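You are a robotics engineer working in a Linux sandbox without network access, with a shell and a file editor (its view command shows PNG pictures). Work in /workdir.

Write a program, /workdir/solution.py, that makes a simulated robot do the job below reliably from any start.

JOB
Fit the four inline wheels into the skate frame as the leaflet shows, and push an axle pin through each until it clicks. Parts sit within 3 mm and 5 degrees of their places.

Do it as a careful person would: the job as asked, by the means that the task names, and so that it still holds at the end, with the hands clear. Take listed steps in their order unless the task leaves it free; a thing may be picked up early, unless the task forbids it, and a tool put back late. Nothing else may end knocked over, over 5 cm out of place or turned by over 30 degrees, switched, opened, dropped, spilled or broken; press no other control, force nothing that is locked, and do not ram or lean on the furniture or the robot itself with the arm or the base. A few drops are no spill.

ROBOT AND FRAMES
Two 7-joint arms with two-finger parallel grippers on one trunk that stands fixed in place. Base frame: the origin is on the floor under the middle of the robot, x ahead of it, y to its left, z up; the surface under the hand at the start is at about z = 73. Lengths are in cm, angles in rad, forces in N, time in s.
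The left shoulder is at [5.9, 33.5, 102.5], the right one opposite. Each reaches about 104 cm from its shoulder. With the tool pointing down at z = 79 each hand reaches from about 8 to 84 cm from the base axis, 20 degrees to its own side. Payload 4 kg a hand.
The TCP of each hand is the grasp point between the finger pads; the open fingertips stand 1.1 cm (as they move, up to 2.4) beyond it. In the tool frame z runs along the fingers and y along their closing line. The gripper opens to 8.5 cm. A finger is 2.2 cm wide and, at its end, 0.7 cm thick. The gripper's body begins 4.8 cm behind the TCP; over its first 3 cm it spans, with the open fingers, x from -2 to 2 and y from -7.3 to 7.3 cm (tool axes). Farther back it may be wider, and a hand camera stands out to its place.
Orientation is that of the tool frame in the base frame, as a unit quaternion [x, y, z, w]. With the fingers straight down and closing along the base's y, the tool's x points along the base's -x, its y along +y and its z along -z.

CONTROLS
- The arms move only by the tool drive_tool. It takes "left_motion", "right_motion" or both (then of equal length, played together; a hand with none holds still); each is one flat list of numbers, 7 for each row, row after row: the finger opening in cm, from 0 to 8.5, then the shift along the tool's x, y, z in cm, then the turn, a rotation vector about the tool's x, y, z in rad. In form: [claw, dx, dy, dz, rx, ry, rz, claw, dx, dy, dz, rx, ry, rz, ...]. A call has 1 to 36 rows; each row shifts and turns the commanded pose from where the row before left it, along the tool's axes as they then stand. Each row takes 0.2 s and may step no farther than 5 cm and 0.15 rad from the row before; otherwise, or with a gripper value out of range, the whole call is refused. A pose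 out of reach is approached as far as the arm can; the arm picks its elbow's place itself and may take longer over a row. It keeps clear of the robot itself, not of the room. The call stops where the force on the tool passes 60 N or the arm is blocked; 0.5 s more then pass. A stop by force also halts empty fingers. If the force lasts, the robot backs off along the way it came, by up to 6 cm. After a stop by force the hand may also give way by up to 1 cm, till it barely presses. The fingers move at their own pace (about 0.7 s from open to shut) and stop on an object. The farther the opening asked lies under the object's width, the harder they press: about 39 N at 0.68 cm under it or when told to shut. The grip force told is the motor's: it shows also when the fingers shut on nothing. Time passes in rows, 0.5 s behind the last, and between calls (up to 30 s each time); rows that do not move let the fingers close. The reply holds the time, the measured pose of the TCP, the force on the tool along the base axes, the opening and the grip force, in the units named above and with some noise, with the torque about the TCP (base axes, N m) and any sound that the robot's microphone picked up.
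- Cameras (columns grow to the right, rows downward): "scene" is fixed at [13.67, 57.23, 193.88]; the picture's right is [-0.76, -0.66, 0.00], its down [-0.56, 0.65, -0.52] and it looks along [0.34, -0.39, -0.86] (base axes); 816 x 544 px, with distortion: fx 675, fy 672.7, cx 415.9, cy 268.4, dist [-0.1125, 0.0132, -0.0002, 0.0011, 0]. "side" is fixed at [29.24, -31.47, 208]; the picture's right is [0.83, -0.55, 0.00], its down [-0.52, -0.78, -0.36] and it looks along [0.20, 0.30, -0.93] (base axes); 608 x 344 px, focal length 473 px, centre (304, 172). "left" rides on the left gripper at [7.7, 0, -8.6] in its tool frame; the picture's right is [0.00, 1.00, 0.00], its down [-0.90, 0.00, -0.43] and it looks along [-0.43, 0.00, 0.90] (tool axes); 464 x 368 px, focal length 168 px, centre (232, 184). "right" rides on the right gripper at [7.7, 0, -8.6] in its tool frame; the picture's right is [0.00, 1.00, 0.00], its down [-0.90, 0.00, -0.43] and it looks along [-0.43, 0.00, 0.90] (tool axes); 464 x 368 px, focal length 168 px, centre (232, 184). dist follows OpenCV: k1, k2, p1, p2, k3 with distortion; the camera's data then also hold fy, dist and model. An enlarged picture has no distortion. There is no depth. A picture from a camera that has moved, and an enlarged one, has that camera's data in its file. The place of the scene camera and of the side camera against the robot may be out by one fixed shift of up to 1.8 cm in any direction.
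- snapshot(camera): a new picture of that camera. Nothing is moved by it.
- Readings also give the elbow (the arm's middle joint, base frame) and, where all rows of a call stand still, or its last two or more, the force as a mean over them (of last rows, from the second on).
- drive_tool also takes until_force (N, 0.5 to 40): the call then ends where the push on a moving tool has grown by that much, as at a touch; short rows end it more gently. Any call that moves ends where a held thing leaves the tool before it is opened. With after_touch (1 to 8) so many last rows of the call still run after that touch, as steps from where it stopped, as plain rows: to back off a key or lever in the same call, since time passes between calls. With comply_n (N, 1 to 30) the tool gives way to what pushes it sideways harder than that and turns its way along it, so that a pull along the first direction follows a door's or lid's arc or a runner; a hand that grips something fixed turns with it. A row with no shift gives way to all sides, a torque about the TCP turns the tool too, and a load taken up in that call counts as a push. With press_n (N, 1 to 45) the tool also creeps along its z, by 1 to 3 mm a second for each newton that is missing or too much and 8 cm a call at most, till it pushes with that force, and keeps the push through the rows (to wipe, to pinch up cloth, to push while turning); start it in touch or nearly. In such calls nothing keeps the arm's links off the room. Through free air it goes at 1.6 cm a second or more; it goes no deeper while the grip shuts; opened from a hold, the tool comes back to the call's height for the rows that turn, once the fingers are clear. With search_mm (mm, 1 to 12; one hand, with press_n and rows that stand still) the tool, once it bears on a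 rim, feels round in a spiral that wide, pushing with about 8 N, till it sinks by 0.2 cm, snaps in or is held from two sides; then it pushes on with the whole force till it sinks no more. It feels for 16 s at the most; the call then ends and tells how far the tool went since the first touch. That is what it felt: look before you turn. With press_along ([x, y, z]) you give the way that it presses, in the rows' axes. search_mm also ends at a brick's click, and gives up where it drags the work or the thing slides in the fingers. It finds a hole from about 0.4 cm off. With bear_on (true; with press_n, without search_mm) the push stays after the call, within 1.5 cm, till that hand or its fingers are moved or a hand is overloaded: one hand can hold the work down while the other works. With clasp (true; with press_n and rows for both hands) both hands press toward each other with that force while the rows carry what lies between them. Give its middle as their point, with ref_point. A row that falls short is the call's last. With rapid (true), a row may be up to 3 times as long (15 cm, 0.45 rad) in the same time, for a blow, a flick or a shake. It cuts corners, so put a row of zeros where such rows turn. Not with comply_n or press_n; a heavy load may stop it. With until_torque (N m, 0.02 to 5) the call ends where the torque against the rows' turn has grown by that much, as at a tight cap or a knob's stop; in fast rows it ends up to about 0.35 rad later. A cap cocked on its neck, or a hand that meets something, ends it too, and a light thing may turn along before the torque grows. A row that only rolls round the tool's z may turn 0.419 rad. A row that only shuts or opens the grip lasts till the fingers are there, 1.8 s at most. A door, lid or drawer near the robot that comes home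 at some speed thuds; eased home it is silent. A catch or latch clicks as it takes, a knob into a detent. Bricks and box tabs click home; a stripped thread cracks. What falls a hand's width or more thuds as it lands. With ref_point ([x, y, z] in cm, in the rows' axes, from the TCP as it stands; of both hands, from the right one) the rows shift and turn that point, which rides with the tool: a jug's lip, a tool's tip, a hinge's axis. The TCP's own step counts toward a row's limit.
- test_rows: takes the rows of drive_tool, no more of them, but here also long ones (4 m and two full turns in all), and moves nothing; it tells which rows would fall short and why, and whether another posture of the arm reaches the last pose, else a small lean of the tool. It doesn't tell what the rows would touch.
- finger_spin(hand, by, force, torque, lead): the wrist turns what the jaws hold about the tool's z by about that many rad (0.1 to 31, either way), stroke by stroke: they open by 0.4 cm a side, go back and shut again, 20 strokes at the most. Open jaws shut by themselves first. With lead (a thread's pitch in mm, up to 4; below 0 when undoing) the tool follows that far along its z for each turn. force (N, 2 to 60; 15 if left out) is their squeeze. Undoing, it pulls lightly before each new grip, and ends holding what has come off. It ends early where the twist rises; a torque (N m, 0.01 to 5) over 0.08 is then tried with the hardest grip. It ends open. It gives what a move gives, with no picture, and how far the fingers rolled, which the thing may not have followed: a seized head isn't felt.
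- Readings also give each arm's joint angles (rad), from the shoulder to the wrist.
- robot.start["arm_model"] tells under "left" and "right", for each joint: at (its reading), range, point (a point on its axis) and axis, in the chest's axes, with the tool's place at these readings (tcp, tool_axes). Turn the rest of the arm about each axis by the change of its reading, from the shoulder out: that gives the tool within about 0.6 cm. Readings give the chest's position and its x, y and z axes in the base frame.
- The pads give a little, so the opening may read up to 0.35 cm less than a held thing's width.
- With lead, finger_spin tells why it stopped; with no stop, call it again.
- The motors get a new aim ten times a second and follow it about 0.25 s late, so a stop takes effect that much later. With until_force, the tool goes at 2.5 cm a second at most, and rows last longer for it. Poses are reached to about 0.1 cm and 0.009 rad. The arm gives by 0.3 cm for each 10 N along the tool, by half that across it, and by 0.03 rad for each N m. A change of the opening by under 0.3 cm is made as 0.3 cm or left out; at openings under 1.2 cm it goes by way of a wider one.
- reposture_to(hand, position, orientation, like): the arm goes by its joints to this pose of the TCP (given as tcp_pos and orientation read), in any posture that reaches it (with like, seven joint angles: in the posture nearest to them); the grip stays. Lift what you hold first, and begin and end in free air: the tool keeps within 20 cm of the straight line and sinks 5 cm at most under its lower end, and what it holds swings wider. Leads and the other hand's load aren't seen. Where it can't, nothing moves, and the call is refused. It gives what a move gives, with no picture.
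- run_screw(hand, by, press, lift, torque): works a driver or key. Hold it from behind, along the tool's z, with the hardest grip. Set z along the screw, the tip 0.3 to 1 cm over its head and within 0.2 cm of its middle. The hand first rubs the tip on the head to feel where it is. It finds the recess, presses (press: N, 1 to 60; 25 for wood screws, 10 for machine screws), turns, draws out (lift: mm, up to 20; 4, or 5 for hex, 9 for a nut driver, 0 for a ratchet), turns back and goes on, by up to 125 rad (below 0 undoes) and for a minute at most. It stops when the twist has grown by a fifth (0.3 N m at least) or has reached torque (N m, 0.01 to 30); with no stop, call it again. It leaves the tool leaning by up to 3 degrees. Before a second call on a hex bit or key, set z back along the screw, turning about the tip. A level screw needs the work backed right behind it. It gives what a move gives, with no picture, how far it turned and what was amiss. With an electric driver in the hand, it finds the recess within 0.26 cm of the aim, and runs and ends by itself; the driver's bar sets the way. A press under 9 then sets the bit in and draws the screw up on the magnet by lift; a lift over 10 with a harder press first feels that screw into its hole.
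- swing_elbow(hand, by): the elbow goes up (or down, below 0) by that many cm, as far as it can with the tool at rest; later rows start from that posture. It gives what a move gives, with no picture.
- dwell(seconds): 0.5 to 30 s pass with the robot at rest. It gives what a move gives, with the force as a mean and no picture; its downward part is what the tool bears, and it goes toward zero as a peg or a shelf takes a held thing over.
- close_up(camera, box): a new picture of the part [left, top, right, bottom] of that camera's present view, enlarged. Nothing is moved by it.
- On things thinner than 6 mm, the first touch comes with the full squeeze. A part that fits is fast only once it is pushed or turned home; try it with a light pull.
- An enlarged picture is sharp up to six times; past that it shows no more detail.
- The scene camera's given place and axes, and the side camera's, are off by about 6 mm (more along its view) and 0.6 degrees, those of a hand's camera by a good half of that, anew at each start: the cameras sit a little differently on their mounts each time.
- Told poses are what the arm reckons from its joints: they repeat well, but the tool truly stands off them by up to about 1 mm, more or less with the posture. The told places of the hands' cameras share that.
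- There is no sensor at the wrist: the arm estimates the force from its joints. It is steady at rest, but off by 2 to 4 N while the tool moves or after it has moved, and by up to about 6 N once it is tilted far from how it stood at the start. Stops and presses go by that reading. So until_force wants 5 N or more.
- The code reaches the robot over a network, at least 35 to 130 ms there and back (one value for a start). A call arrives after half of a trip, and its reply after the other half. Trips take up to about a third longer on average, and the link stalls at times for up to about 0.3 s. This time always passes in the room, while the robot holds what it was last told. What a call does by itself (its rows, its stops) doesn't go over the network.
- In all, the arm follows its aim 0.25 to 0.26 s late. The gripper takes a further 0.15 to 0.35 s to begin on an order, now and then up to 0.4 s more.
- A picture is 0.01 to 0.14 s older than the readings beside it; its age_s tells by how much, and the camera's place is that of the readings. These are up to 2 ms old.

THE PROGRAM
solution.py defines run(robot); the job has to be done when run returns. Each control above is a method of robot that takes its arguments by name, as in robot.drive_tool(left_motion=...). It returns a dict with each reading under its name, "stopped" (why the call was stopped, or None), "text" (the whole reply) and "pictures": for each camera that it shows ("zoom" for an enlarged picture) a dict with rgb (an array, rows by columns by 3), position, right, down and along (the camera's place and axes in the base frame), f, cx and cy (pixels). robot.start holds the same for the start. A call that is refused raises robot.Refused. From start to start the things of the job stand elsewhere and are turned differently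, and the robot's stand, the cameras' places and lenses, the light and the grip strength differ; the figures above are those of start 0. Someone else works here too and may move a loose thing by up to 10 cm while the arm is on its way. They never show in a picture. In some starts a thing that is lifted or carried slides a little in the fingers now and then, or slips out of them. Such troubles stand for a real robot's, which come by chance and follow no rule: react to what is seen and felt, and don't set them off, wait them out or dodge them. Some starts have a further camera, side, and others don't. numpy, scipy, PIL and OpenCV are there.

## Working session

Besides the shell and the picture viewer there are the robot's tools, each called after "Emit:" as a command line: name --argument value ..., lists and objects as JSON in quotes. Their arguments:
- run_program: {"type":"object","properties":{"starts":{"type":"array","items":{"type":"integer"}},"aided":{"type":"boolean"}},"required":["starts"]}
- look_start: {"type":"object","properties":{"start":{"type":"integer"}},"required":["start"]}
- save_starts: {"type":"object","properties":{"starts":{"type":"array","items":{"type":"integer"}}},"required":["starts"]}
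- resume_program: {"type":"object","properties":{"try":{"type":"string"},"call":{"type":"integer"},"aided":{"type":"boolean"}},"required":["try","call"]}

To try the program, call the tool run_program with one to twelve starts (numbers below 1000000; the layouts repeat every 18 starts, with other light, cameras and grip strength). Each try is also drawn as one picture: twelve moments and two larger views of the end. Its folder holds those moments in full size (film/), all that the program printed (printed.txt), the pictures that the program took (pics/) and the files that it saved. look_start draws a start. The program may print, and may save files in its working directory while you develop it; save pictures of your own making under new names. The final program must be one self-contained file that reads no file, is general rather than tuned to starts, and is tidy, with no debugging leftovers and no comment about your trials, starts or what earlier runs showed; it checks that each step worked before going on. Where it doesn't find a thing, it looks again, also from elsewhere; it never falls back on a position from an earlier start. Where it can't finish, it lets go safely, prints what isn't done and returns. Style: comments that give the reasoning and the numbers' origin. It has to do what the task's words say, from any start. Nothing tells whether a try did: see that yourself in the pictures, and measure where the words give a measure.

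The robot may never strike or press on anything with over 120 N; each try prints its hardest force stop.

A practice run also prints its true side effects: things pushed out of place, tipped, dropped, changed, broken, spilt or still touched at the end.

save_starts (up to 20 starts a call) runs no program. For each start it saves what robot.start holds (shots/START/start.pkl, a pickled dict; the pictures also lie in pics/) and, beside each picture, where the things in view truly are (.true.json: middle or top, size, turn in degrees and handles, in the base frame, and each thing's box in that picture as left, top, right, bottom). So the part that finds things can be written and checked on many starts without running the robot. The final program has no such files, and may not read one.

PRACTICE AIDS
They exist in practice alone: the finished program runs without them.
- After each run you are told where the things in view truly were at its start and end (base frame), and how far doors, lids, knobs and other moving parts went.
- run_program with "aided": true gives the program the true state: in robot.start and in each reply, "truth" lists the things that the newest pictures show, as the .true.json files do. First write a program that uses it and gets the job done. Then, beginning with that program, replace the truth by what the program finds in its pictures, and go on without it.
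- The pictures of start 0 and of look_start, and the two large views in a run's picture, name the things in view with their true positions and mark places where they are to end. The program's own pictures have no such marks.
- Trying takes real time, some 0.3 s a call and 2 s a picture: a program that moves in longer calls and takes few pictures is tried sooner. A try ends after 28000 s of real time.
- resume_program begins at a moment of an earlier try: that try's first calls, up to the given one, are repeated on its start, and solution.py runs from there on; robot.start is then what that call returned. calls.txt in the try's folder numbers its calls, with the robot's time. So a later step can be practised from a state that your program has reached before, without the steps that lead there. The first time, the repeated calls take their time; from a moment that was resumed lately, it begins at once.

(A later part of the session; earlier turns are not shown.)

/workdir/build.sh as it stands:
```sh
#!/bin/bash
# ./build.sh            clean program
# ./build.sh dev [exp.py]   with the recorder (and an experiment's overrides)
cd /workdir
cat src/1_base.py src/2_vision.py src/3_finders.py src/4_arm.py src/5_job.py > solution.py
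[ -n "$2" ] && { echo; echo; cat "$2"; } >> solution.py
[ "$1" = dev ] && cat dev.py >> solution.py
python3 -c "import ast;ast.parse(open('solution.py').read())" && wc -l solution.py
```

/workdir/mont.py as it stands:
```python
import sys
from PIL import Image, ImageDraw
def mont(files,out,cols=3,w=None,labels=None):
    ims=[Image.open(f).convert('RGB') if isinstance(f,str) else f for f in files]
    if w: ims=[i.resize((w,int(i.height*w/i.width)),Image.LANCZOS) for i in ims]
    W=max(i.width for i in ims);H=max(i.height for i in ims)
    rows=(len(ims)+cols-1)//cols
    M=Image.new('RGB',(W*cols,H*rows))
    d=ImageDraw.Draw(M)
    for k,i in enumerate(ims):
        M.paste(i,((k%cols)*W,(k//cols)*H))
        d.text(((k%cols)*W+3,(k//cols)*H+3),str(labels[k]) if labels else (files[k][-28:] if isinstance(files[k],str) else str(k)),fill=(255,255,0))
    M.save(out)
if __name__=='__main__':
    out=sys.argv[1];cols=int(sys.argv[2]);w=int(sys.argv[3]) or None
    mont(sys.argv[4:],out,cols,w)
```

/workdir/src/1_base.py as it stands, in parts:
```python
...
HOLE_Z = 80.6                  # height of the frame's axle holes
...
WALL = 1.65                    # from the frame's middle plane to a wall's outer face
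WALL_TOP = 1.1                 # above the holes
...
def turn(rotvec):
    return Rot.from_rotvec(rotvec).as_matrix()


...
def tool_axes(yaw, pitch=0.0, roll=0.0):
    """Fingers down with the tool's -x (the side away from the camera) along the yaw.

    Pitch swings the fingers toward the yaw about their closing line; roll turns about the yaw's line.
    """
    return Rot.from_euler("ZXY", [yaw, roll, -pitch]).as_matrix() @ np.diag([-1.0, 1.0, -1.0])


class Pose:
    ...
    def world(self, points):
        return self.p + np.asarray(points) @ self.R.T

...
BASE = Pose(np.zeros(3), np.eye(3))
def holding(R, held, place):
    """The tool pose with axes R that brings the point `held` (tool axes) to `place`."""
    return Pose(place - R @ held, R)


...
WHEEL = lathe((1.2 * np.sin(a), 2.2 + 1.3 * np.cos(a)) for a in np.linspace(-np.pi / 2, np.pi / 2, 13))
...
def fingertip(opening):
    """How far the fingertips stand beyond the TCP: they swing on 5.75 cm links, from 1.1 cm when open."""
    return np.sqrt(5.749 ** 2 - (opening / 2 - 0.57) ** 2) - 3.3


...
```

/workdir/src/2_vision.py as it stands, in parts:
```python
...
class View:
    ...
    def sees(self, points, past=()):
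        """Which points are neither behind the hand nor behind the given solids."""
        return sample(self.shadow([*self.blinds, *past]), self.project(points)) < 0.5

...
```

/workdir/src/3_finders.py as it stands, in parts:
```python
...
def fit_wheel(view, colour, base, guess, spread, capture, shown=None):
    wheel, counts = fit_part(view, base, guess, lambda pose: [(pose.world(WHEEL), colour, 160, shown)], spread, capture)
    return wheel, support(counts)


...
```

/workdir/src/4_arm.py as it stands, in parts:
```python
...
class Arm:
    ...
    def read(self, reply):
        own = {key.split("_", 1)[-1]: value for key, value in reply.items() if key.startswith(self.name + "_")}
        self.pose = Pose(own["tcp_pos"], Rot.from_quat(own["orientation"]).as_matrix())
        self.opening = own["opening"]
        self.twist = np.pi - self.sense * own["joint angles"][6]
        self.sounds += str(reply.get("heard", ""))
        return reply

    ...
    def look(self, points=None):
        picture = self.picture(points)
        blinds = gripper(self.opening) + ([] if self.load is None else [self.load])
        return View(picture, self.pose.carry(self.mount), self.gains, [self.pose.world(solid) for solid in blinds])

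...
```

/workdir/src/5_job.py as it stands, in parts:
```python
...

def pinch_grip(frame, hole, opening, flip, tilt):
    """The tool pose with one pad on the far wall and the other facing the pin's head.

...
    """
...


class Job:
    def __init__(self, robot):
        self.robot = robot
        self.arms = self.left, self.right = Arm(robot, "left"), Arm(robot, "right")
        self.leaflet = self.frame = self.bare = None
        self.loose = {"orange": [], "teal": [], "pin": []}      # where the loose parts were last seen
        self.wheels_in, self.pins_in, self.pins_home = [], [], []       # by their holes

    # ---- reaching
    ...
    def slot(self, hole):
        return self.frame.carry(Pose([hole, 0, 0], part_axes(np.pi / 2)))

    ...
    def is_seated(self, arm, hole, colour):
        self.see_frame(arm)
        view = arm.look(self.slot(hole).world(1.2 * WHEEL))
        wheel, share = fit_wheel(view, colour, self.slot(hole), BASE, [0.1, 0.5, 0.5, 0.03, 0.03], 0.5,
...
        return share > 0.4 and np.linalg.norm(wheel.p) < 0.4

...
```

```bash
cd /workdir
python3 - <<'E'
p='src/5_job.py'
s=open(p).read()
old=s[s.index('def pinch_grip'):s.index('class Job')]
new='''def pinch_grip(frame, hole, opening, flip, tilt):
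    """The tool pose with one pad on the far wall and the other facing the pin's head.

    The pin's tip has to come 0.2 cm out of the far wall. So the hand rolls a little: the near
    fingertip is level with the pin's axis, and the far one bears on the wall 0.5 cm above it.
    """
    axes = tool_axes(frame.yaw + flip, tilt) @ turn([0.11 * np.cos(flip), 0, 0])
    return holding(axes, np.array([0, 0, fingertip(opening) + 0.25]), frame.world([hole, opening / 2 - WALL, 0]))


'''
s=s.replace(old,new)
s=s.replace('''        view = arm.look(self.slot(hole).world(1.2 * WHEEL))
        wheel, share = fit_wheel(view, colour, self.slot(hole), BASE, [0.1, 0.5, 0.5, 0.03, 0.03], 0.5, view.sees)
''','''        view = arm.look(self.slot(hole).world(1.2 * WHEEL))
        wheel, share = fit_wheel(view, colour, self.slot(hole), BASE, [0.1, 0.5, 0.5, 0.03, 0.03], 0.5,
                                 lambda points: view.sees(points) & (points[:, 2] > HOLE_Z + WALL_TOP))
''')
open(p,'w').write(s)
E
./build.sh dev; for s in 1 2 4; do python3 rp.py runs/018_start$s -new 2>&1 | grep -A0 "fit_wheel" | grep -v "\[ *[3-7][0-9]\.\| [34]\.[0-9]*\] \[[89]" ; done
```

```text
1198 solution.py
--
--
--
  #49 fit_wheel orange [-0.04  0.08  0.11] [0.  0.1] sup 1.00 | err [ 0.06 -0.09  0.14] 0.1 tilt 90
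--
--
--
  #77 fit_wheel orange [-0.05  0.02 -0.02] [ 0.6 -0.4] sup 0.97 | err [0.04 0.   0.  ] 0.7 tilt 90
--
--
  #94 fit_wheel teal [0.06 0.01 3.9 ] [89.8 -0.1] sup 0.81 | err [-0.09  0.04 -0.08] -0.2 tilt 90
--
  #101 fit_wheel teal [0.03 0.04 0.04] [0.1 0.2] sup 0.99 | err [ 0.03 -0.    0.05] 0.1 tilt 89
--
--
--
  #125 fit_wheel teal [-0.07  0.1   0.08] [-0.1 -1.8] sup 0.91 | err [ 0.05 -0.    0.08] 0.1 tilt 90
--
--
--
  #43 fit_wheel orange [ 0.01 -0.14  0.17] [-0.3 -0. ] sup 0.99 | err [ 0.   -0.08  0.14] -0.1 tilt 90
--
--
--
  #67 fit_wheel orange [-0.04 -0.17  0.1 ] [-0.2  0.2] sup 1.00 | err [-0.01 -0.09  0.1 ] -0.0 tilt 90
--
--
--
  #91 fit_wheel teal [-0.03 -0.11  0.17] [-0.1 -0.1] sup 0.96 | err [ 0.03 -0.14  0.13] 0.1 tilt 90
--
--
--
  #114 fit_wheel teal [-0.   -0.13  0.15] [-0.5  0.2] sup 0.81 | err [-0.04 -0.08  0.16] -0.3 tilt 90
--
--
--
  #42 fit_wheel orange [-0.01  0.08  0.04] [-0.  -0.4] sup 1.00 | err [0.04 0.03 0.07] -0.4 tilt 90
--
--
  #60 fit_wheel orange [-0.14  0.01  4.6 ] [89.7 -0.5] sup 0.97 | err [-0.02  0.01 -0.08] 0.3 tilt 90
--
  #71 fit_wheel orange [0.02 0.03 0.04] [0.4 0.9] sup 1.00 | err [0.07 0.16 0.03] 0.0 tilt 90
--
--
--
  #95 fit_wheel teal [0.05 0.13 0.13] [0.1 0.3] sup 0.99 | err [-0.09  0.04  0.15] -0.3 tilt 90
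--
--
--
  #117 fit_wheel teal [0.02 0.22 0.29] [0.4 0.4] sup 0.97 | err [-0.15 -0.1   0.29] -0.1 tilt 90
```

```bash
cd /workdir && sed -i 's/return share > 0.4 and np.linalg.norm(wheel.p) < 0.4/return share > 0.5 and np.linalg.norm(wheel.p) < 0.6/' src/5_job.py && ./build.sh dev
```

```text
1198 solution.py
```

Emit:
run_program --starts '[0,1,3,5,6,7]' --aided true

```text
start 0: the program ran to its end; ended at 258 s after 164 calls; force stops 0; side effects: none; picture: runs/020_start0/film.png
truly, at the start (base frame, cm): skate frame middle [71.1, 9.9, 77.4], turned 165.0 degrees; orange inline wheel middle [70.0, 39.1, 77.4], turned -91.0 degrees; teal inline wheel middle [60.5, 39.3, 77.4], turned -91.0 degrees; teal inline wheel middle [69.9, 28.7, 77.4], turned -91.0 degrees; orange inline wheel middle [60.3, 28.9, 77.4], turned -91.0 degrees; axle pin middle [63.6, -21.6, 75.3], turned -112.0 degrees; axle pin middle [61.8, -26.1, 75.3], turned -112.0 degrees; axle pin middle [60.0, -30.5, 75.3], turned -112.0 degrees; axle pin middle [58.1, -34.9, 75.3], turned -112.0 degrees; axle pin board middle [59.8, -27.9, 74.2], turned -112.0 degrees; skate wheel board middle [65.2, 34.0, 74.1], turned -91.0 degrees
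truly, at the end (base frame, cm): skate frame middle [62.3, 0.9, 77.4], turned -178.0 degrees; orange inline wheel middle [51.0, 0.5, 80.6], turned -178.0 degrees; teal inline wheel middle [60.4, 39.3, 77.4], turned -91.0 degrees; teal inline wheel middle [69.9, 28.7, 77.4], turned -91.0 degrees; orange inline wheel middle [55.4, 7.5, 74.7], turned 131.0 degrees; axle pin middle [63.6, -21.6, 75.3], turned -112.0 degrees; axle pin middle [61.8, -26.1, 75.3], turned -112.0 degrees; axle pin middle [60.0, -30.5, 75.3], turned -112.0 degrees; axle pin middle [58.1, -34.9, 75.3], turned -112.0 degrees; axle pin board middle [59.8, -27.9, 74.2], turned -112.0 degrees; skate wheel board middle [65.2, 34.0, 74.1], turned -91.0 degrees
Trouble: the left hand did not arrive: stopped in row 12 (left hand): the held thing left the tool; the commanded pose is now the measured one.
Trouble: no loose orange wheel is in sight.
Trouble: no loose orange wheel is in sight.
Trouble: no loose orange wheel is in sight.
Trouble: no loose orange wheel is in sight.
Not done: 3 wheels are not in the frame and 4 pins have not clicked home.
calls 164 pictures 57

start 1: the program ran to its end; ended at 503 s after 381 calls; force stops 0; side effects: none; picture: runs/020_start1/film.png
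truly, at the start (base frame, cm): skate frame middle [53.9, 4.2, 77.4], turned -41.0 degrees; orange inline wheel middle [56.2, 39.7, 77.4], turned -74.0 degrees; teal inline wheel middle [47.0, 37.0, 77.4], turned -74.0 degrees; teal inline wheel middle [59.1, 29.7, 77.4], turned -74.0 degrees; orange inline wheel middle [49.9, 27.0, 77.4], turned -74.0 degrees; axle pin middle [48.5, -22.1, 75.3], turned -57.0 degrees; axle pin middle [51.1, -26.1, 75.3], turned -57.0 degrees; axle pin middle [53.7, -30.2, 75.3], turned -57.0 degrees; axle pin middle [56.3, -34.2, 75.3], turned -57.0 degrees; skate wheel board middle [53.0, 33.3, 74.1], turned -74.0 degrees; axle pin board middle [51.4, -28.8, 74.2], turned -57.0 degrees
truly, at the end (base frame, cm): skate frame middle [60.1, 3.9, 77.4], turned -43.0 degrees; orange inline wheel middle [68.3, -3.8, 80.6], turned -43.0 degrees; teal inline wheel middle [57.4, 6.5, 80.6], turned -43.0 degrees; teal inline wheel middle [62.8, 1.3, 80.6], turned -43.0 degrees; orange inline wheel middle [51.9, 11.6, 80.6], turned -43.0 degrees; axle pin middle [51.6, 11.2, 80.7], turned -43.0 degrees; axle pin middle [57.0, 6.1, 80.6], turned -43.0 degrees; axle pin middle [62.5, 1.0, 80.6], turned -43.0 degrees; axle pin middle [67.9, -4.2, 80.6], turned -43.0 degrees; skate wheel board middle [53.0, 33.3, 74.1], turned -74.0 degrees; axle pin board middle [51.4, -28.8, 74.2], turned -57.0 degrees
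Trouble: the frame has moved.
Trouble: the frame has moved.
Trouble: the frame is not where it was seen.
Trouble: the frame is not where it was seen.
Trouble: the frame is not where it was seen.
Trouble: the pin stuck at the mouth of its hole.
All four wheels are in the frame and all four pins have clicked home.
calls 381 pictures 126

start 3: the program ran to its end; ended at 191 s after 133 calls; force stops 0; side effects: none; picture: runs/020_start3/film.png
truly, at the start (base frame, cm): skate frame middle [57.3, 4.4, 77.4], turned 136.0 degrees; orange inline wheel middle [65.1, 37.1, 77.4], turned -104.0 degrees; teal inline wheel middle [55.7, 39.4, 77.4], turned -104.0 degrees; teal inline wheel middle [62.6, 27.0, 77.4], turned -104.0 degrees; orange inline wheel middle [53.3, 29.3, 77.4], turned -104.0 degrees; axle pin middle [63.7, -19.4, 75.3], turned -86.0 degrees; axle pin middle [64.1, -24.2, 75.3], turned -86.0 degrees; axle pin middle [64.5, -29.0, 75.3], turned -86.0 degrees; axle pin middle [64.9, -33.7, 75.3], turned -86.0 degrees; skate wheel board middle [59.2, 33.2, 74.1], turned -104.0 degrees; axle pin board middle [63.2, -26.7, 74.2], turned -86.0 degrees
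truly, at the end (base frame, cm): skate frame middle [58.0, -0.8, 77.4], turned 135.0 degrees; orange inline wheel middle [50.2, 7.2, 80.6], turned -45.0 degrees; teal inline wheel middle [55.7, 39.4, 77.4], turned -104.0 degrees; teal inline wheel middle [62.6, 27.0, 77.4], turned -104.0 degrees; orange inline wheel middle [65.9, -8.9, 80.6], turned -45.0 degrees; axle pin middle [63.7, -19.4, 75.3], turned -86.0 degrees; axle pin middle [64.1, -24.2, 75.3], turned -86.0 degrees; axle pin middle [64.5, -29.0, 75.3], turned -86.0 degrees; axle pin middle [64.9, -33.7, 75.3], turned -86.0 degrees; skate wheel board middle [59.1, 33.2, 74.1], turned -104.0 degrees
Trouble: the frame has moved.
Trouble: the orange wheel stuck above its seat.
Trouble: the left hand did not arrive: stopped in row 3 (left hand): the held thing left the tool; the commanded pose is now the measured one.
Trouble: no loose orange wheel is in sight.
Trouble: no loose orange wheel is in sight.
Trouble: no loose orange wheel is in sight.
Not done: 3 wheels are not in the frame and 4 pins have not clicked home.
calls 133 pictures 50

start 5: the program ran to its end; ended at 169 s after 149 calls; force stops 0; side effects: sk wheel3 is still touched; picture: runs/020_start5/film.png
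truly, at the start (base frame, cm): skate frame middle [58.0, 15.9, 77.4], turned 170.0 degrees; orange inline wheel middle [60.5, 43.8, 77.4], turned -81.0 degrees; teal inline wheel middle [51.0, 42.4, 77.4], turned -81.0 degrees; teal inline wheel middle [62.0, 33.6, 77.4], turned -81.0 degrees; orange inline wheel middle [52.5, 32.1, 77.4], turned -81.0 degrees; axle pin middle [62.1, -15.6, 75.3], turned -116.0 degrees; axle pin middle [60.0, -20.0, 75.3], turned -116.0 degrees; axle pin middle [57.9, -24.3, 75.3], turned -116.0 degrees; axle pin middle [55.8, -28.6, 75.3], turned -116.0 degrees; skate wheel board middle [56.5, 38.0, 74.1], turned -81.0 degrees; axle pin board middle [57.9, -21.6, 74.2], turned -116.0 degrees
truly, at the end (base frame, cm): skate frame middle [58.0, 5.3, 77.4], turned 179.0 degrees; orange inline wheel middle [46.7, 5.5, 80.6], turned -1.0 degrees; teal inline wheel middle [50.9, 42.4, 77.4], turned -81.0 degrees; teal inline wheel middle [62.0, 33.6, 77.4], turned -81.0 degrees; orange inline wheel middle [35.1, 49.9, 98.0], turned -112.0 degrees; axle pin middle [62.1, -15.6, 75.3], turned -116.0 degrees; axle pin middle [60.0, -20.0, 75.3], turned -116.0 degrees; axle pin middle [57.9, -24.3, 75.3], turned -116.0 degrees; axle pin middle [55.8, -28.6, 75.3], turned -116.0 degrees; skate wheel board middle [56.5, 38.0, 74.1], turned -81.0 degrees
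Trouble: the frame has moved.
Trouble: the frame has moved.
Trouble: the frame has moved.
Trouble: the frame has moved.
Trouble: the frame has moved.
Trouble: the frame has moved.
Trouble: the frame has moved.
Trouble: the frame has moved.
Not done: 3 wheels are not in the frame and 4 pins have not clicked home.
calls 149 pictures 57

start 6: the program ran to its end; ended at 144 s after 112 calls; force stops 0; side effects: none; picture: runs/020_start6/film.png
truly, at the start (base frame, cm): skate frame middle [66.1, -5.8, 77.4], turned -14.0 degrees; orange inline wheel middle [66.5, 27.8, 77.4], turned -88.0 degrees; teal inline wheel middle [56.9, 27.5, 77.4], turned -88.0 degrees; teal inline wheel middle [66.9, 17.4, 77.4], turned -88.0 degrees; orange inline wheel middle [57.3, 17.1, 77.4], turned -88.0 degrees; axle pin middle [68.4, -24.4, 75.3], turned -73.0 degrees; axle pin middle [69.8, -28.9, 75.3], turned -73.0 degrees; axle pin middle [71.2, -33.5, 75.3], turned -73.0 degrees; axle pin middle [72.6, -38.1, 75.3], turned -73.0 degrees; skate wheel board middle [61.9, 22.5, 74.1], turned -88.0 degrees; axle pin board middle [69.4, -31.6, 74.2], turned -73.0 degrees
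truly, at the end (base frame, cm): skate frame middle [63.0, -4.4, 77.4], turned -14.0 degrees; orange inline wheel middle [67.5, 27.9, 77.2], turned -88.0 degrees; teal inline wheel middle [56.9, 27.5, 77.4], turned -88.0 degrees; teal inline wheel middle [68.0, 17.5, 77.2], turned -88.0 degrees; orange inline wheel middle [61.9, 22.6, 75.1], turned -30.0 degrees; axle pin middle [68.4, -24.4, 75.3], turned -73.0 degrees; axle pin middle [69.8, -28.9, 75.3], turned -73.0 degrees; axle pin middle [71.2, -33.5, 75.3], turned -73.0 degrees; axle pin middle [72.6, -38.1, 75.3], turned -73.0 degrees
Trouble: the left hand did not arrive: stopped in row 4 (left hand): the held thing left the tool; the commanded pose is now the measured one.
Trouble: the frame has moved.
Trouble: the frame is not where it was seen.
Trouble: the frame is not where it was seen.
Trouble: the left hand did not arrive: stopped in row 4 (left hand): the held thing left the tool; the commanded pose is now the measured one.
Not done: 4 wheels are not in the frame and 4 pins have not clicked home.
calls 112 pictures 40

start 7: the program ran to its end; ended at 469 s after 261 calls; force stops 0; side effects: sk pin3 is still touched; picture: runs/020_start7/film.png
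truly, at the start (base frame, cm): skate frame middle [61.3, 8.7, 77.4], turned -21.0 degrees; orange inline wheel middle [60.2, 40.4, 77.4], turned -89.0 degrees; teal inline wheel middle [50.6, 40.3, 77.4], turned -89.0 degrees; teal inline wheel middle [60.4, 30.0, 77.4], turned -89.0 degrees; orange inline wheel middle [50.8, 29.9, 77.4], turned -89.0 degrees; axle pin middle [53.0, -17.4, 75.3], turned -58.0 degrees; axle pin middle [55.5, -21.5, 75.3], turned -58.0 degrees; axle pin middle [58.1, -25.6, 75.3], turned -58.0 degrees; axle pin middle [60.6, -29.6, 75.3], turned -58.0 degrees; axle pin board middle [55.8, -24.1, 74.2], turned -58.0 degrees; skate wheel board middle [55.5, 35.1, 74.1], turned -89.0 degrees
truly, at the end (base frame, cm): skate frame middle [61.3, 8.7, 77.4], turned -21.0 degrees; orange inline wheel middle [71.8, 4.7, 80.6], turned -21.0 degrees; teal inline wheel middle [57.8, 10.1, 80.6], turned 159.0 degrees; teal inline wheel middle [64.8, 7.4, 80.6], turned 159.0 degrees; orange inline wheel middle [50.8, 12.7, 80.6], turned -21.0 degrees; axle pin middle [52.3, -17.8, 75.3], turned -54.0 degrees; axle pin middle [55.0, -21.7, 75.3], turned -54.0 degrees; axle pin middle [57.8, -25.6, 75.3], turned -54.0 degrees; axle pin middle [35.8, -52.3, 98.7], turned -167.0 degrees; skate wheel board middle [55.4, 35.1, 74.1], turned -89.0 degrees; axle pin board middle [55.5, -24.4, 74.2], turned -54.0 degrees
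Trouble: the frame is not where it was seen.
Trouble: the frame is not where it was seen.
Trouble: the frame is not where it was seen.
Trouble: the frame is not where it was seen.
Trouble: the frame is not where it was seen.
Not done: 0 wheels are not in the frame and 4 pins have not clicked home.
calls 261 pictures 87
```

```bash
cd /workdir; python3 rp.py 5 -p | cut -c1-190 | head -70
```

```text
== survey () #0 t0
  #4 calibrate [-0.14  0.12 -0.3 ] sup 0.99
  #10 calibrate [ 0.04 -0.24  0.26] sup 0.98
  #13 find_leaflet [87.  13.2 73. ] -7 1.66
  #13 fit_wheel orange [60.43 43.77 77.41] [ 4.9 -0.5] sup 0.62 | err [-0.07 -0.03  0.01] -4.1 tilt 90
  #13 fit_wheel orange [52.67 32.15 77.43] [8.4 1.2] sup 0.59 | err [0.17 0.05 0.03] -0.6 tilt 90
  #13 fit_wheel teal [62.02 33.7  77.37] [8.1 0. ] sup 0.68 | err [ 0.02  0.1  -0.03] -0.9 tilt 90
  #13 fit_wheel teal [51.18 42.43 77.37] [7. 2.] sup 0.77 | err [ 0.18  0.03 -0.03] -2.0 tilt 90
  #14 fit_pin [ 61.23 -15.2   75.26] [-24.9   0.5] sup 0.87 | err [ 0.1  -0.01 -0.03] 1.1 rise 0.5 tilt 90
  #14 fit_pin [ 59.1  -19.52  75.28] [-25.4   0.5] sup 0.86 | err [ 0.03  0.04 -0.01] 0.6 rise 0.5 tilt 90
  #14 fit_pin [ 56.98 -23.83  75.26] [-26.4   0.3] sup 0.90 | err [ 0.01  0.01 -0.03] -0.4 rise 0.3 tilt 90
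  #14 fit_pin [ 54.84 -28.15  75.28] [-26.6   0.6] sup 0.88 | err [-0.01 -0.03 -0.01] -0.6 rise 0.6 tilt 90
  #14 fit_frame [59.09 21.72 80.6 ] 170.4 sup 0.46 moved [-0.27 -0.21  0.  ] | err [-0.1  -5.92] 0.4 label no
  #14 fit_frame [58.1  15.96 80.58] 170.5 sup 0.81 moved [-0.32 -0.1  -0.02] | err [-0.09 -0.08] 0.5 label no
== find_label () #14 t4.4
  #18 style [  0. 859.] span 61.6 twist 2.16
  #19 fit_frame [57.99 15.92 80.63] 170.4 sup 1.00 moved [0.1  0.06 0.05] | err [ 0.01 -0.02] 0.4 label no
  #20 label_contrast 0.47 truth [np.False_]
  relocate [  0.  -10.5   0. ] 9 strain 86->20 crowd 0.0->0.0
  #22 style [180.   0.] span 57.5 twist 3.27
  #23 fit_frame [58.05 15.93 80.6 ] -9.6 sup 0.78 moved [ 0.06  0.02 -0.04] | err [0.04 0.04] 0.4 label ok
  #25 t25.1 left [58.06, 15.97, 81.1] F[-2.1, -1.2, 2.2] o6.51 g0.1 rows22 9  
  #32 fit_frame [58.02  5.33 80.59] -0.9 sup 0.72 moved [ 0.03 -0.09 -0.05] | err [0.02 0.03] 0.1 label ok
== mount_wheel (-11.25, 'orange') #32 t41.3
  #34 style [180.   0.] span 59.6 twist 4.36
  #35 fit_wheel orange [60.48 43.92 77.42] [ 8.6 -0.1] sup 0.98 | err [-0.02  0.12  0.02] -0.4 tilt 90
  #38 fit_wheel orange [60.49 43.91 77.43] [8.7 0.3] sup 0.93 | err [-0.01  0.11  0.03] -0.3 tilt 90
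  #40 t53.2 left [60.55, 43.94, 81.33] F[-2.2, -2.6, 2.6] o5.04 g0.0 rows10 8  
  #44 style [0. 0.] span 54.1 twist 3.69
  #45 fit_frame [58.02  5.36 80.59] -0.8 sup 0.67 moved [0.01 0.03 0.  ] | err [0.02 0.06] 0.2 label ok
  #47 fit_frame [58.04  5.35 80.57] -0.9 sup 0.42 moved [ 0.01 -0.01 -0.02] | err [0.04 0.05] 0.1 label ok
  #49 fit_frame [58.    5.36 80.6 ] 179.1 sup 0.50 moved [0.11 0.07 0.  ] | err [ 0.   -0.06] 0.1 label no
  #49 fit_frame [57.92 -1.35 80.6 ] 179.3 sup 0.58 moved [0.1  0.01 0.  ] | err [-0.    6.65] 0.3 label no
  #49 fit_frame [53.77  5.43 80.6 ] 179.1 sup 0.00 moved [ 0.    0.06 -0.  ] | err [ 4.23 -0.06] 0.1 label no
  #49 fit_frame [53.68 -1.3  80.6 ] 179.3 sup 0.00 moved [-0.    0.02  0.  ] | err [4.24 6.65] 0.3 label no
  #49 fit_frame [58.1 12.3 80.6] 179.1 sup 0.50 moved [ 0.27 -0.03  0.  ] | err [ 0.01 -7.  ] 0.1 label no
  #49 fit_frame [58.    5.36 80.6 ] 179.1 sup 0.50 moved [ 0.28 -0.08  0.  ] | err [ 0.   -0.06] 0.1 label no
  #49 fit_frame [53.87 12.36 80.6 ] 179.1 sup 0.00 moved [-0.   -0.04  0.  ] | err [ 4.24 -7.  ] 0.1 label no
  #49 fit_frame [53.78  5.43 80.6 ] 179.1 sup 0.00 moved [-0.   -0.09 -0.  ] | err [ 4.22 -0.06] 0.1 label no
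Trouble: the frame has moved.
== mount_wheel (-11.25, 'orange') #49 t64.2
  #51 style [0. 0.] span 57.8 twist 3.80
  #52 fit_frame [57.86 -1.35 80.6 ] -1.1 sup 0.00 moved [-0.05  0.   -0.  ] | err [-0.02 -6.65] -0.1 label ok
  #53 fit_frame [58.02  5.37 80.6 ] 179.0 sup 0.58 moved [0.13 0.04 0.  ] | err [-0.02 -0.07] 0.0 label no
  #53 fit_frame [57.97 -0.21 80.6 ] 179.5 sup 0.17 moved [ 0.08  0.24 -0.  ] | err [-0.02  5.51] 0.5 label no
  #53 fit_frame [53.84  5.44 80.6 ] 179.0 sup 0.00 moved [-0.    0.04 -0.  ] | err [ 4.16 -0.07] 0.0 label no
  #53 fit_frame [53.74 -0.17 80.6 ] 179.5 sup 0.00 moved [-0.    0.28 -0.  ] | err [4.21 5.51] 0.5 label no
  #55 style [0. 0.] span 54.0 twist 3.69
  #56 fit_frame [58.06  5.38 80.58] -0.9 sup 0.58 moved [ 0.04  0.02 -0.02] | err [0.06 0.08] 0.1 label ok
  #58 fit_frame [58.01  5.33 80.58] -0.9 sup 0.50 moved [-0.05 -0.05 -0.  ] | err [0.01 0.03] 0.1 label ok
  #60 fit_frame [58.03  5.36 80.59] 179.1 sup 0.42 moved [ 0.11  0.08 -0.01] | err [-0.03 -0.06] 0.1 label no
  #60 fit_frame [57.93 -1.38 80.6 ] 179.2 sup 0.58 moved [0.1  0.01 0.  ] | err [-0.02  6.68] 0.2 label no
  #60 fit_frame [53.79  5.43 80.59] 179.1 sup 0.00 moved [ 0.    0.08 -0.01] | err [ 4.21 -0.06] 0.1 label no
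  #60 fit_frame [53.68 -1.33 80.6 ] 179.2 sup 0.00 moved [-0.    0.02  0.  ] | err [4.23 6.69] 0.2 label no
  #60 fit_frame [58.13 12.26 80.6 ] 179.1 sup 0.25 moved [ 0.27 -0.03  0.  ] | err [-0.02 -6.96] 0.1 label no
  #60 fit_frame [58.03  5.36 80.59] 179.1 sup 0.42 moved [ 0.28 -0.09 -0.01] | err [-0.03 -0.06] 0.1 label no
  #60 fit_frame [53.88 12.33 80.6 ] 179.1 sup 0.00 moved [-0.   -0.04  0.  ] | err [ 4.23 -6.96] 0.1 label no
  #60 fit_frame [53.79  5.43 80.59] 179.1 sup 0.00 moved [-0.   -0.1  -0.01] | err [ 4.21 -0.06] 0.1 label no
Trouble: the frame has moved.
== mount_wheel (-11.25, 'orange') #60 t71.8
  #62 style [0. 0.] span 57.8 twist 3.80
  #63 fit_frame [57.89 -1.38 80.6 ] -0.7 sup 0.00 moved [-0.04  0.   -0.  ] | err [-0.02 -6.68] 0.3 label ok
  #64 fit_frame [58.01  5.38 80.6 ] 179.1 sup 0.58 moved [0.08 0.04 0.  ] | err [-0.01 -0.08] 0.1 label no
  #64 fit_frame [57.93 -0.2  80.6 ] 179.4 sup 0.17 moved [ 0.07  0.25 -0.  ] | err [0.02 5.5 ] 0.4 label no
  #64 fit_frame [53.74  5.45 80.6 ] 179.0 sup 0.00 moved [ 0.    0.04 -0.  ] | err [ 4.26 -0.08] 0.0 label no
  #64 fit_frame [53.66 -0.16 80.6 ] 179.4 sup 0.00 moved [-0.    0.27 -0.  ] | err [4.29 5.5 ] 0.4 label no
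  #66 style [0. 0.] span 54.0 twist 3.69
  #67 fit_frame [57.98  5.38 80.58] -0.9 sup 0.58 moved [-0.03 -0.   -0.02] | err [-0.02  0.08] 0.1 label ok
  #69 fit_frame [58.01  5.36 80.58] -0.9 sup 0.42 moved [ 0.04 -0.02  0.  ] | err [0.01 0.06] 0.1 label ok
  #71 fit_frame [58.    5.36 80.59] 179.1 sup 0.50 moved [ 0.23  0.09 -0.01] | err [ 0.   -0.06] 0.1 label no
```

```bash
cd /workdir && for s in 0 3 6 9; do echo "#### $s"; python3 rp.py $s -m | cut -c1-200 | grep -B7 -A1 "left the tool" | grep -v "^Trouble"; done
```

```text
#### 0
  #88 fit_frame [62.08  7.9  80.6 ] 2.1 sup 0.25 moved [0.23 0.05 0.  ] | err [0.04 7.  ] 0.1 label ok
  #88 fit_frame [72.31  1.29 80.59] 1.9 sup 0.00 moved [-0.    0.06 -0.01] | err [10.02  0.05] -0.1 label ok
  #88 fit_frame [72.08  8.28 80.6 ] 2.2 sup 0.00 moved [-0.    0.09  0.  ] | err [10.05  7.01] 0.2 label ok
  #88 fit_frame [62.59 -5.99 80.6 ] 2.1 sup 0.17 moved [ 0.22 -0.03  0.  ] | err [ 0.04 -6.9 ] 0.1 label ok
  #88 fit_frame [62.33  0.95 80.59] 1.9 sup 0.17 moved [ 0.21 -0.05 -0.01] | err [0.03 0.05] -0.1 label ok
  #88 fit_frame [72.6  -5.62 80.6 ] 2.1 sup 0.00 moved [-0.   -0.04  0.  ] | err [10.05 -6.89] 0.1 label ok
  #88 fit_frame [72.34  1.29 80.59] 1.9 sup 0.00 moved [-0.   -0.08 -0.01] | err [10.05  0.05] -0.1 label ok
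  #90 t124.0 left [54.94, 24.01, 104.04] F[1.8, 0.2, -1.4] o0.0 g28.5 rows13  stopped in row 12 (left hand): the held thing left the tool; the commanded pose is now the measured one thud
== mount_wheel (11.25, 'orange') #90 t124.0
#### 3
  #71 fit_frame [58.05 -0.91 80.54] -45.5 sup 0.61 moved [-0.08  0.07 -0.08] | err [ 0.11 -0.04] -0.5 label ok
  #72 t82.4 left [65.39, -8.41, 89.63] F[-2.0, 0.9, -0.5] o2.24 g28.7 rows4   
  #73 fit_frame [58.03 -0.91 80.56] -45.3 sup 0.88 moved [-0.01 -0.02  0.02] | err [ 0.1  -0.06] -0.3 label ok
  #74 fit_wheel orange [-0.15  0.14  4.8 ] [89.7 -4.8] sup 0.89 | err [-0.   -0.11  0.  ] -0.5 tilt 86
  #75 t83.8 left [65.41, -8.19, 90.53] F[-2.2, 1.7, -1.5] o2.24 g28.7 rows3   
  #76 t86.9 left [65.51, -8.22, 87.53] F[-1.0, 1.7, -0.9] o2.24 g28.9 rows17 8 stopped in row 12 (left hand): the force on the tool changed by as much as was asked; the commanded pose now lies on the 
  #77 t88.2 left [65.51, -8.17, 92.65] F[-1.5, 0.1, -0.7] o0.0 g23.8 rows5  stopped in row 3 (left hand): the held thing left the tool; the commanded pose is now the measured one 
== mount_wheel (11.25, 'orange') #77 t88.2
#### 6
  #40 fit_wheel orange [66.49 27.79 77.43] [ 2.1 -0. ] sup 0.98 | err [-0.01 -0.01  0.03] 0.1 tilt 90
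  #41 t57.6 left [66.46, 27.7, 84.35] F[0.4, -0.1, 0.0] o5.04 g0.0 rows11   
  #42 t58.8 left [66.47, 27.71, 84.28] F[-1.3, 0.0, 1.5] o5.04 g0.1 rows3   
  #43 fit_wheel orange [66.48 27.78 77.44] [ 1.9 -0.3] sup 0.96 | err [-0.02 -0.02  0.04] -0.1 tilt 90
  #44 t60.0 left [66.48, 27.71, 84.28] F[-1.8, -1.0, 1.2] o5.04 g0.1 rows3   
  #45 t62.6 left [66.5, 27.76, 81.35] F[-0.5, -0.5, 0.8] o5.04 g0.0 rows10 8  
  #46 t64.1 left [66.49, 27.76, 81.33] F[-0.5, -0.5, 0.8] o2.41 g37.9 rows2   
  #47 t65.5 left [66.43, 27.74, 88.62] F[0.2, 0.8, 0.2] o0.0 g30.5 rows8  stopped in row 4 (left hand): the held thing left the tool; the commanded pose is now the measured one 
== mount_wheel (-11.25, 'orange') #47 t65.5
--
  #105 fit_frame [64.54  2.48 80.6 ] 166.4 sup 0.08 moved [-0.19 -0.07  0.  ] | err [ 0.12 -7.05] 0.4 label ok
  #105 fit_frame [62.89 -4.42 80.55] 166.3 sup 0.17 moved [-0.25 -0.03 -0.05] | err [0.1  0.05] 0.3 label ok
  #107 t138.5 left [55.09, 24.0, 104.1] F[1.6, -0.1, -0.7] o2.41 g37.3 rows15   
  #108 fit_frame [63.85 -0.05 80.6 ] 166.5 sup 0.00 moved [0. 0. 0.] | err [ 0.19 -4.43] 0.5 label ok
  #108 fit_frame [63.03 -4.36 80.6 ] 166.4 sup 0.88 moved [-0.21  0.07 -0.  ] | err [-0.02 -0.05] 0.4 label ok
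== mount_wheel (-11.25, 'orange') #108 t138.5
  #110 t140.1 left [59.85, 15.61, 101.13] F[0.0, -0.5, 0.0] o0.0 g27.7 rows15  stopped in row 4 (left hand): the held thing left the tool; the commanded pose is now the measured one thud
Not done: 4 wheels are not in the frame and 4 pins have not clicked home.
#### 9
  #105 t129.2 left [51.0, 43.44, 84.07] F[-0.5, 2.8, 1.0] o5.04 g0.1 rows11   
  #106 t130.4 left [51.05, 43.52, 84.23] F[1.3, 1.0, -0.1] o5.04 g0.1 rows3   
  #107 fit_wheel teal [50.95 43.5  77.34] [173.4   0.6] sup 0.99 | err [-0.05  0.1  -0.06] 0.4 tilt 90
  #108 t131.7 left [51.05, 43.52, 84.23] F[1.2, 1.1, -0.1] o5.04 g0.0 rows3   
  #109 t132.8 left [50.91, 43.52, 84.24] F[1.3, 1.2, -0.3] o5.04 g0.1 rows3   
  #110 t135.4 left [50.92, 43.48, 81.18] F[-0.9, 2.0, -0.4] o5.04 g0.0 rows10 8  
  #111 t137.0 left [50.92, 43.49, 81.18] F[-0.9, 2.0, -0.3] o2.39 g31.1 rows2   
  #112 t138.2 left [50.78, 43.37, 88.68] F[-0.6, 1.6, -0.4] o0.0 g25.2 rows8  stopped in row 4 (left hand): the held thing left the tool; the commanded pose is now the measured one 
== mount_wheel (3.75, 'teal') #112 t138.2
```

```bash
cd /workdir && python3 - <<'E'
import pickle,glob,numpy as np
from scipy.spatial.transform import Rotation as Rot
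for d in ['017_start9','018_start2','018_start4','020_start0','020_start1','020_start3','020_start5','020_start6','020_start7']:
    start,log=pickle.load(open(f'runs/{d}/log.pkl','rb'))
    print('###',d)
    last=None;out=[];prev=None
    for k,(n,kw,r) in enumerate(log,1):
        if isinstance(r,str): continue
        if n=='drive_tool':
            last=r
            h=[x for x in kw if 'motion' in x][0].split('_')[0]
            if r['stopped'] and 'left the' in r['stopped']: print(f'   #{k} t{r["t"]} LOST', r[h+'_tcp_pos'], r.get('heard',''))
            continue
        if last is None or 'truth' not in r: continue
        for h in('left','right'):
            if last[h+'_grasp_force']>10 and last[h+'_opening']>1:
                p=np.array(last[h+'_tcp_pos']);R=Rot.from_quat(last[h+'_orientation']).as_matrix()
                c=[t for t in r['truth'] if ('inline' in t['name'] or t['name']=='axle pin') and np.linalg.norm(t['centre']-p)<6.5]
                if c:
                    t=min(c,key=lambda t:np.linalg.norm(t['centre']-p));q=(t['centre']-p)@R
                    if prev is None or np.linalg.norm(q-prev)>0.2 or last['t']-pt>25:
                        print(f'   #{k} t{last["t"]}',h,t['name'][:6],q.round(2),'tilt',t['tilt'],'open',last[h+'_opening'],'g',last[h+'_grasp_force'])
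                    prev=q;pt=last['t']
E
```

```text
### 017_start9
   #43 t51.8 left orange [ 0.03 -0.01  3.97] tilt 91 open 2.39 g 30.6
   #67 t80.9 left orange [0.   0.03 4.  ] tilt 90 open 2.39 g 30.7
   #112 t138.2 LOST [50.78, 43.37, 88.68] 
### 018_start2
   #31 t27.5 left orange [-0.09 -0.03  3.97] tilt 90 open 2.4 g 38.5
   #78 t86.0 left teal i [ 0.02 -0.02  3.89] tilt 89 open 2.4 g 39.8
   #103 t116.8 left teal i [-0.12  0.    3.91] tilt 90 open 2.4 g 38.6
   #128 t155.5 right axle p [-2.29  0.05  1.5 ] tilt 90 open 1.59 g 38.7
### 018_start4
   #31 t31.0 left orange [0.12 0.02 3.86] tilt 90 open 2.41 g 34.9
   #33 t35.0 left orange [0.04 0.01 4.64] tilt 90 open 2.41 g 34.2
   #55 t62.9 left orange [-0.05  0.02  3.94] tilt 90 open 2.41 g 34.8
   #57 t66.1 left orange [-0.11 -0.    4.55] tilt 90 open 2.41 g 34.5
   #82 t97.2 left teal i [0.03 0.07 3.92] tilt 89 open 2.41 g 34.6
   #106 t128.8 left teal i [-0.   -0.02  3.84] tilt 89 open 2.41 g 35.1
   #129 t162.4 right axle p [-2.41 -0.08  1.45] tilt 90 open 1.59 g 34.4
### 020_start0
   #44 t62.1 left orange [-0.03  0.08  3.96] tilt 90 open 2.39 g 38.7
   #71 t101.7 left orange [-0.   -0.03  4.07] tilt 90 open 2.39 g 38.9
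   #73 t105.7 left orange [0.01 0.01 4.71] tilt 90 open 2.39 g 38.6
   #90 t124.0 LOST [54.94, 24.01, 104.04] thud
### 020_start1
   #35 t30.1 left orange [-0.02  0.05  3.86] tilt 89 open 2.42 g 35.7
   #104 t113.0 left teal i [-0.02 -0.02  3.98] tilt 90 open 2.42 g 35.5
   #150 t177.0 right axle p [-2.21 -0.02  1.43] tilt 90 open 1.6 g 36.0
   #192 t244.6 right axle p [-2.1   0.    1.41] tilt 90 open 1.56 g 35.7
   #234 t313.2 right axle p [-2.16  0.02  1.5 ] tilt 90 open 1.6 g 35.9
   #268 t364.0 right axle p [-2.21 -0.02  1.49] tilt 90 open 1.56 g 35.4
### 020_start3
   #34 t29.6 left orange [0.01 0.1  3.83] tilt 91 open 2.4 g 28.4
   #43 t41.6 left orange [0.05 0.03 3.92] tilt 91 open 2.4 g 29.2
   #69 t77.1 left orange [-0.03  0.08  3.93] tilt 89 open 2.4 g 29.0
   #71 t81.0 left orange [-0.21  0.08  4.76] tilt 86 open 2.24 g 28.6
   #77 t88.2 LOST [65.51, -8.17, 92.65] 
### 020_start5
   #43 t57.1 left orange [-0.11 -0.05  3.95] tilt 89 open 2.42 g 38.2
   #98 t116.9 left orange [0.06 0.02 3.98] tilt 89 open 2.42 g 37.9
### 020_start6
   #47 t65.5 LOST [66.43, 27.74, 88.62] 
   #57 t78.1 left orange [ 0.08 -0.02  3.86] tilt 89 open 2.41 g 37.8
   #66 t91.6 left orange [ 0.2  -0.02  4.19] tilt 90 open 2.41 g 37.7
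   #110 t140.1 LOST [59.85, 15.61, 101.13] thud
### 020_start7
   #31 t29.8 left orange [ 0.1  -0.03  3.94] tilt 90 open 2.39 g 38.7
   #54 t60.6 left orange [-0.01 -0.01  3.98] tilt 90 open 2.39 g 39.7
   #77 t91.9 left teal i [-0.03 -0.08  3.86] tilt 89 open 2.39 g 38.7
   #79 t96.2 left teal i [-0.05  0.01  4.52] tilt 90 open 2.39 g 39.0
   #100 t123.8 left teal i [ 0.04 -0.08  4.09] tilt 89 open 2.39 g 38.9
   #102 t128.2 left teal i [ 0.06 -0.02  4.47] tilt 90 open 2.39 g 38.5
   #126 t164.7 right axle p [-2.4   0.06  1.55] tilt 90 open 1.6 g 38.8
   #160 t239.6 right axle p [-2.36  0.06  2.39] tilt 83 open 1.55 g 38.7
   #187 t300.9 right axle p [-2.45 -0.02  2.62] tilt 76 open 1.55 g 39.0
```

```bash
cd /workdir
python3 rp.py 5 -p >/dev/null; python3 mont.py v/a.png 2 800 v/rp/45.png v/rp/47.png v/rp/32.png v/rp/23.png
```

```text
(no output)
```

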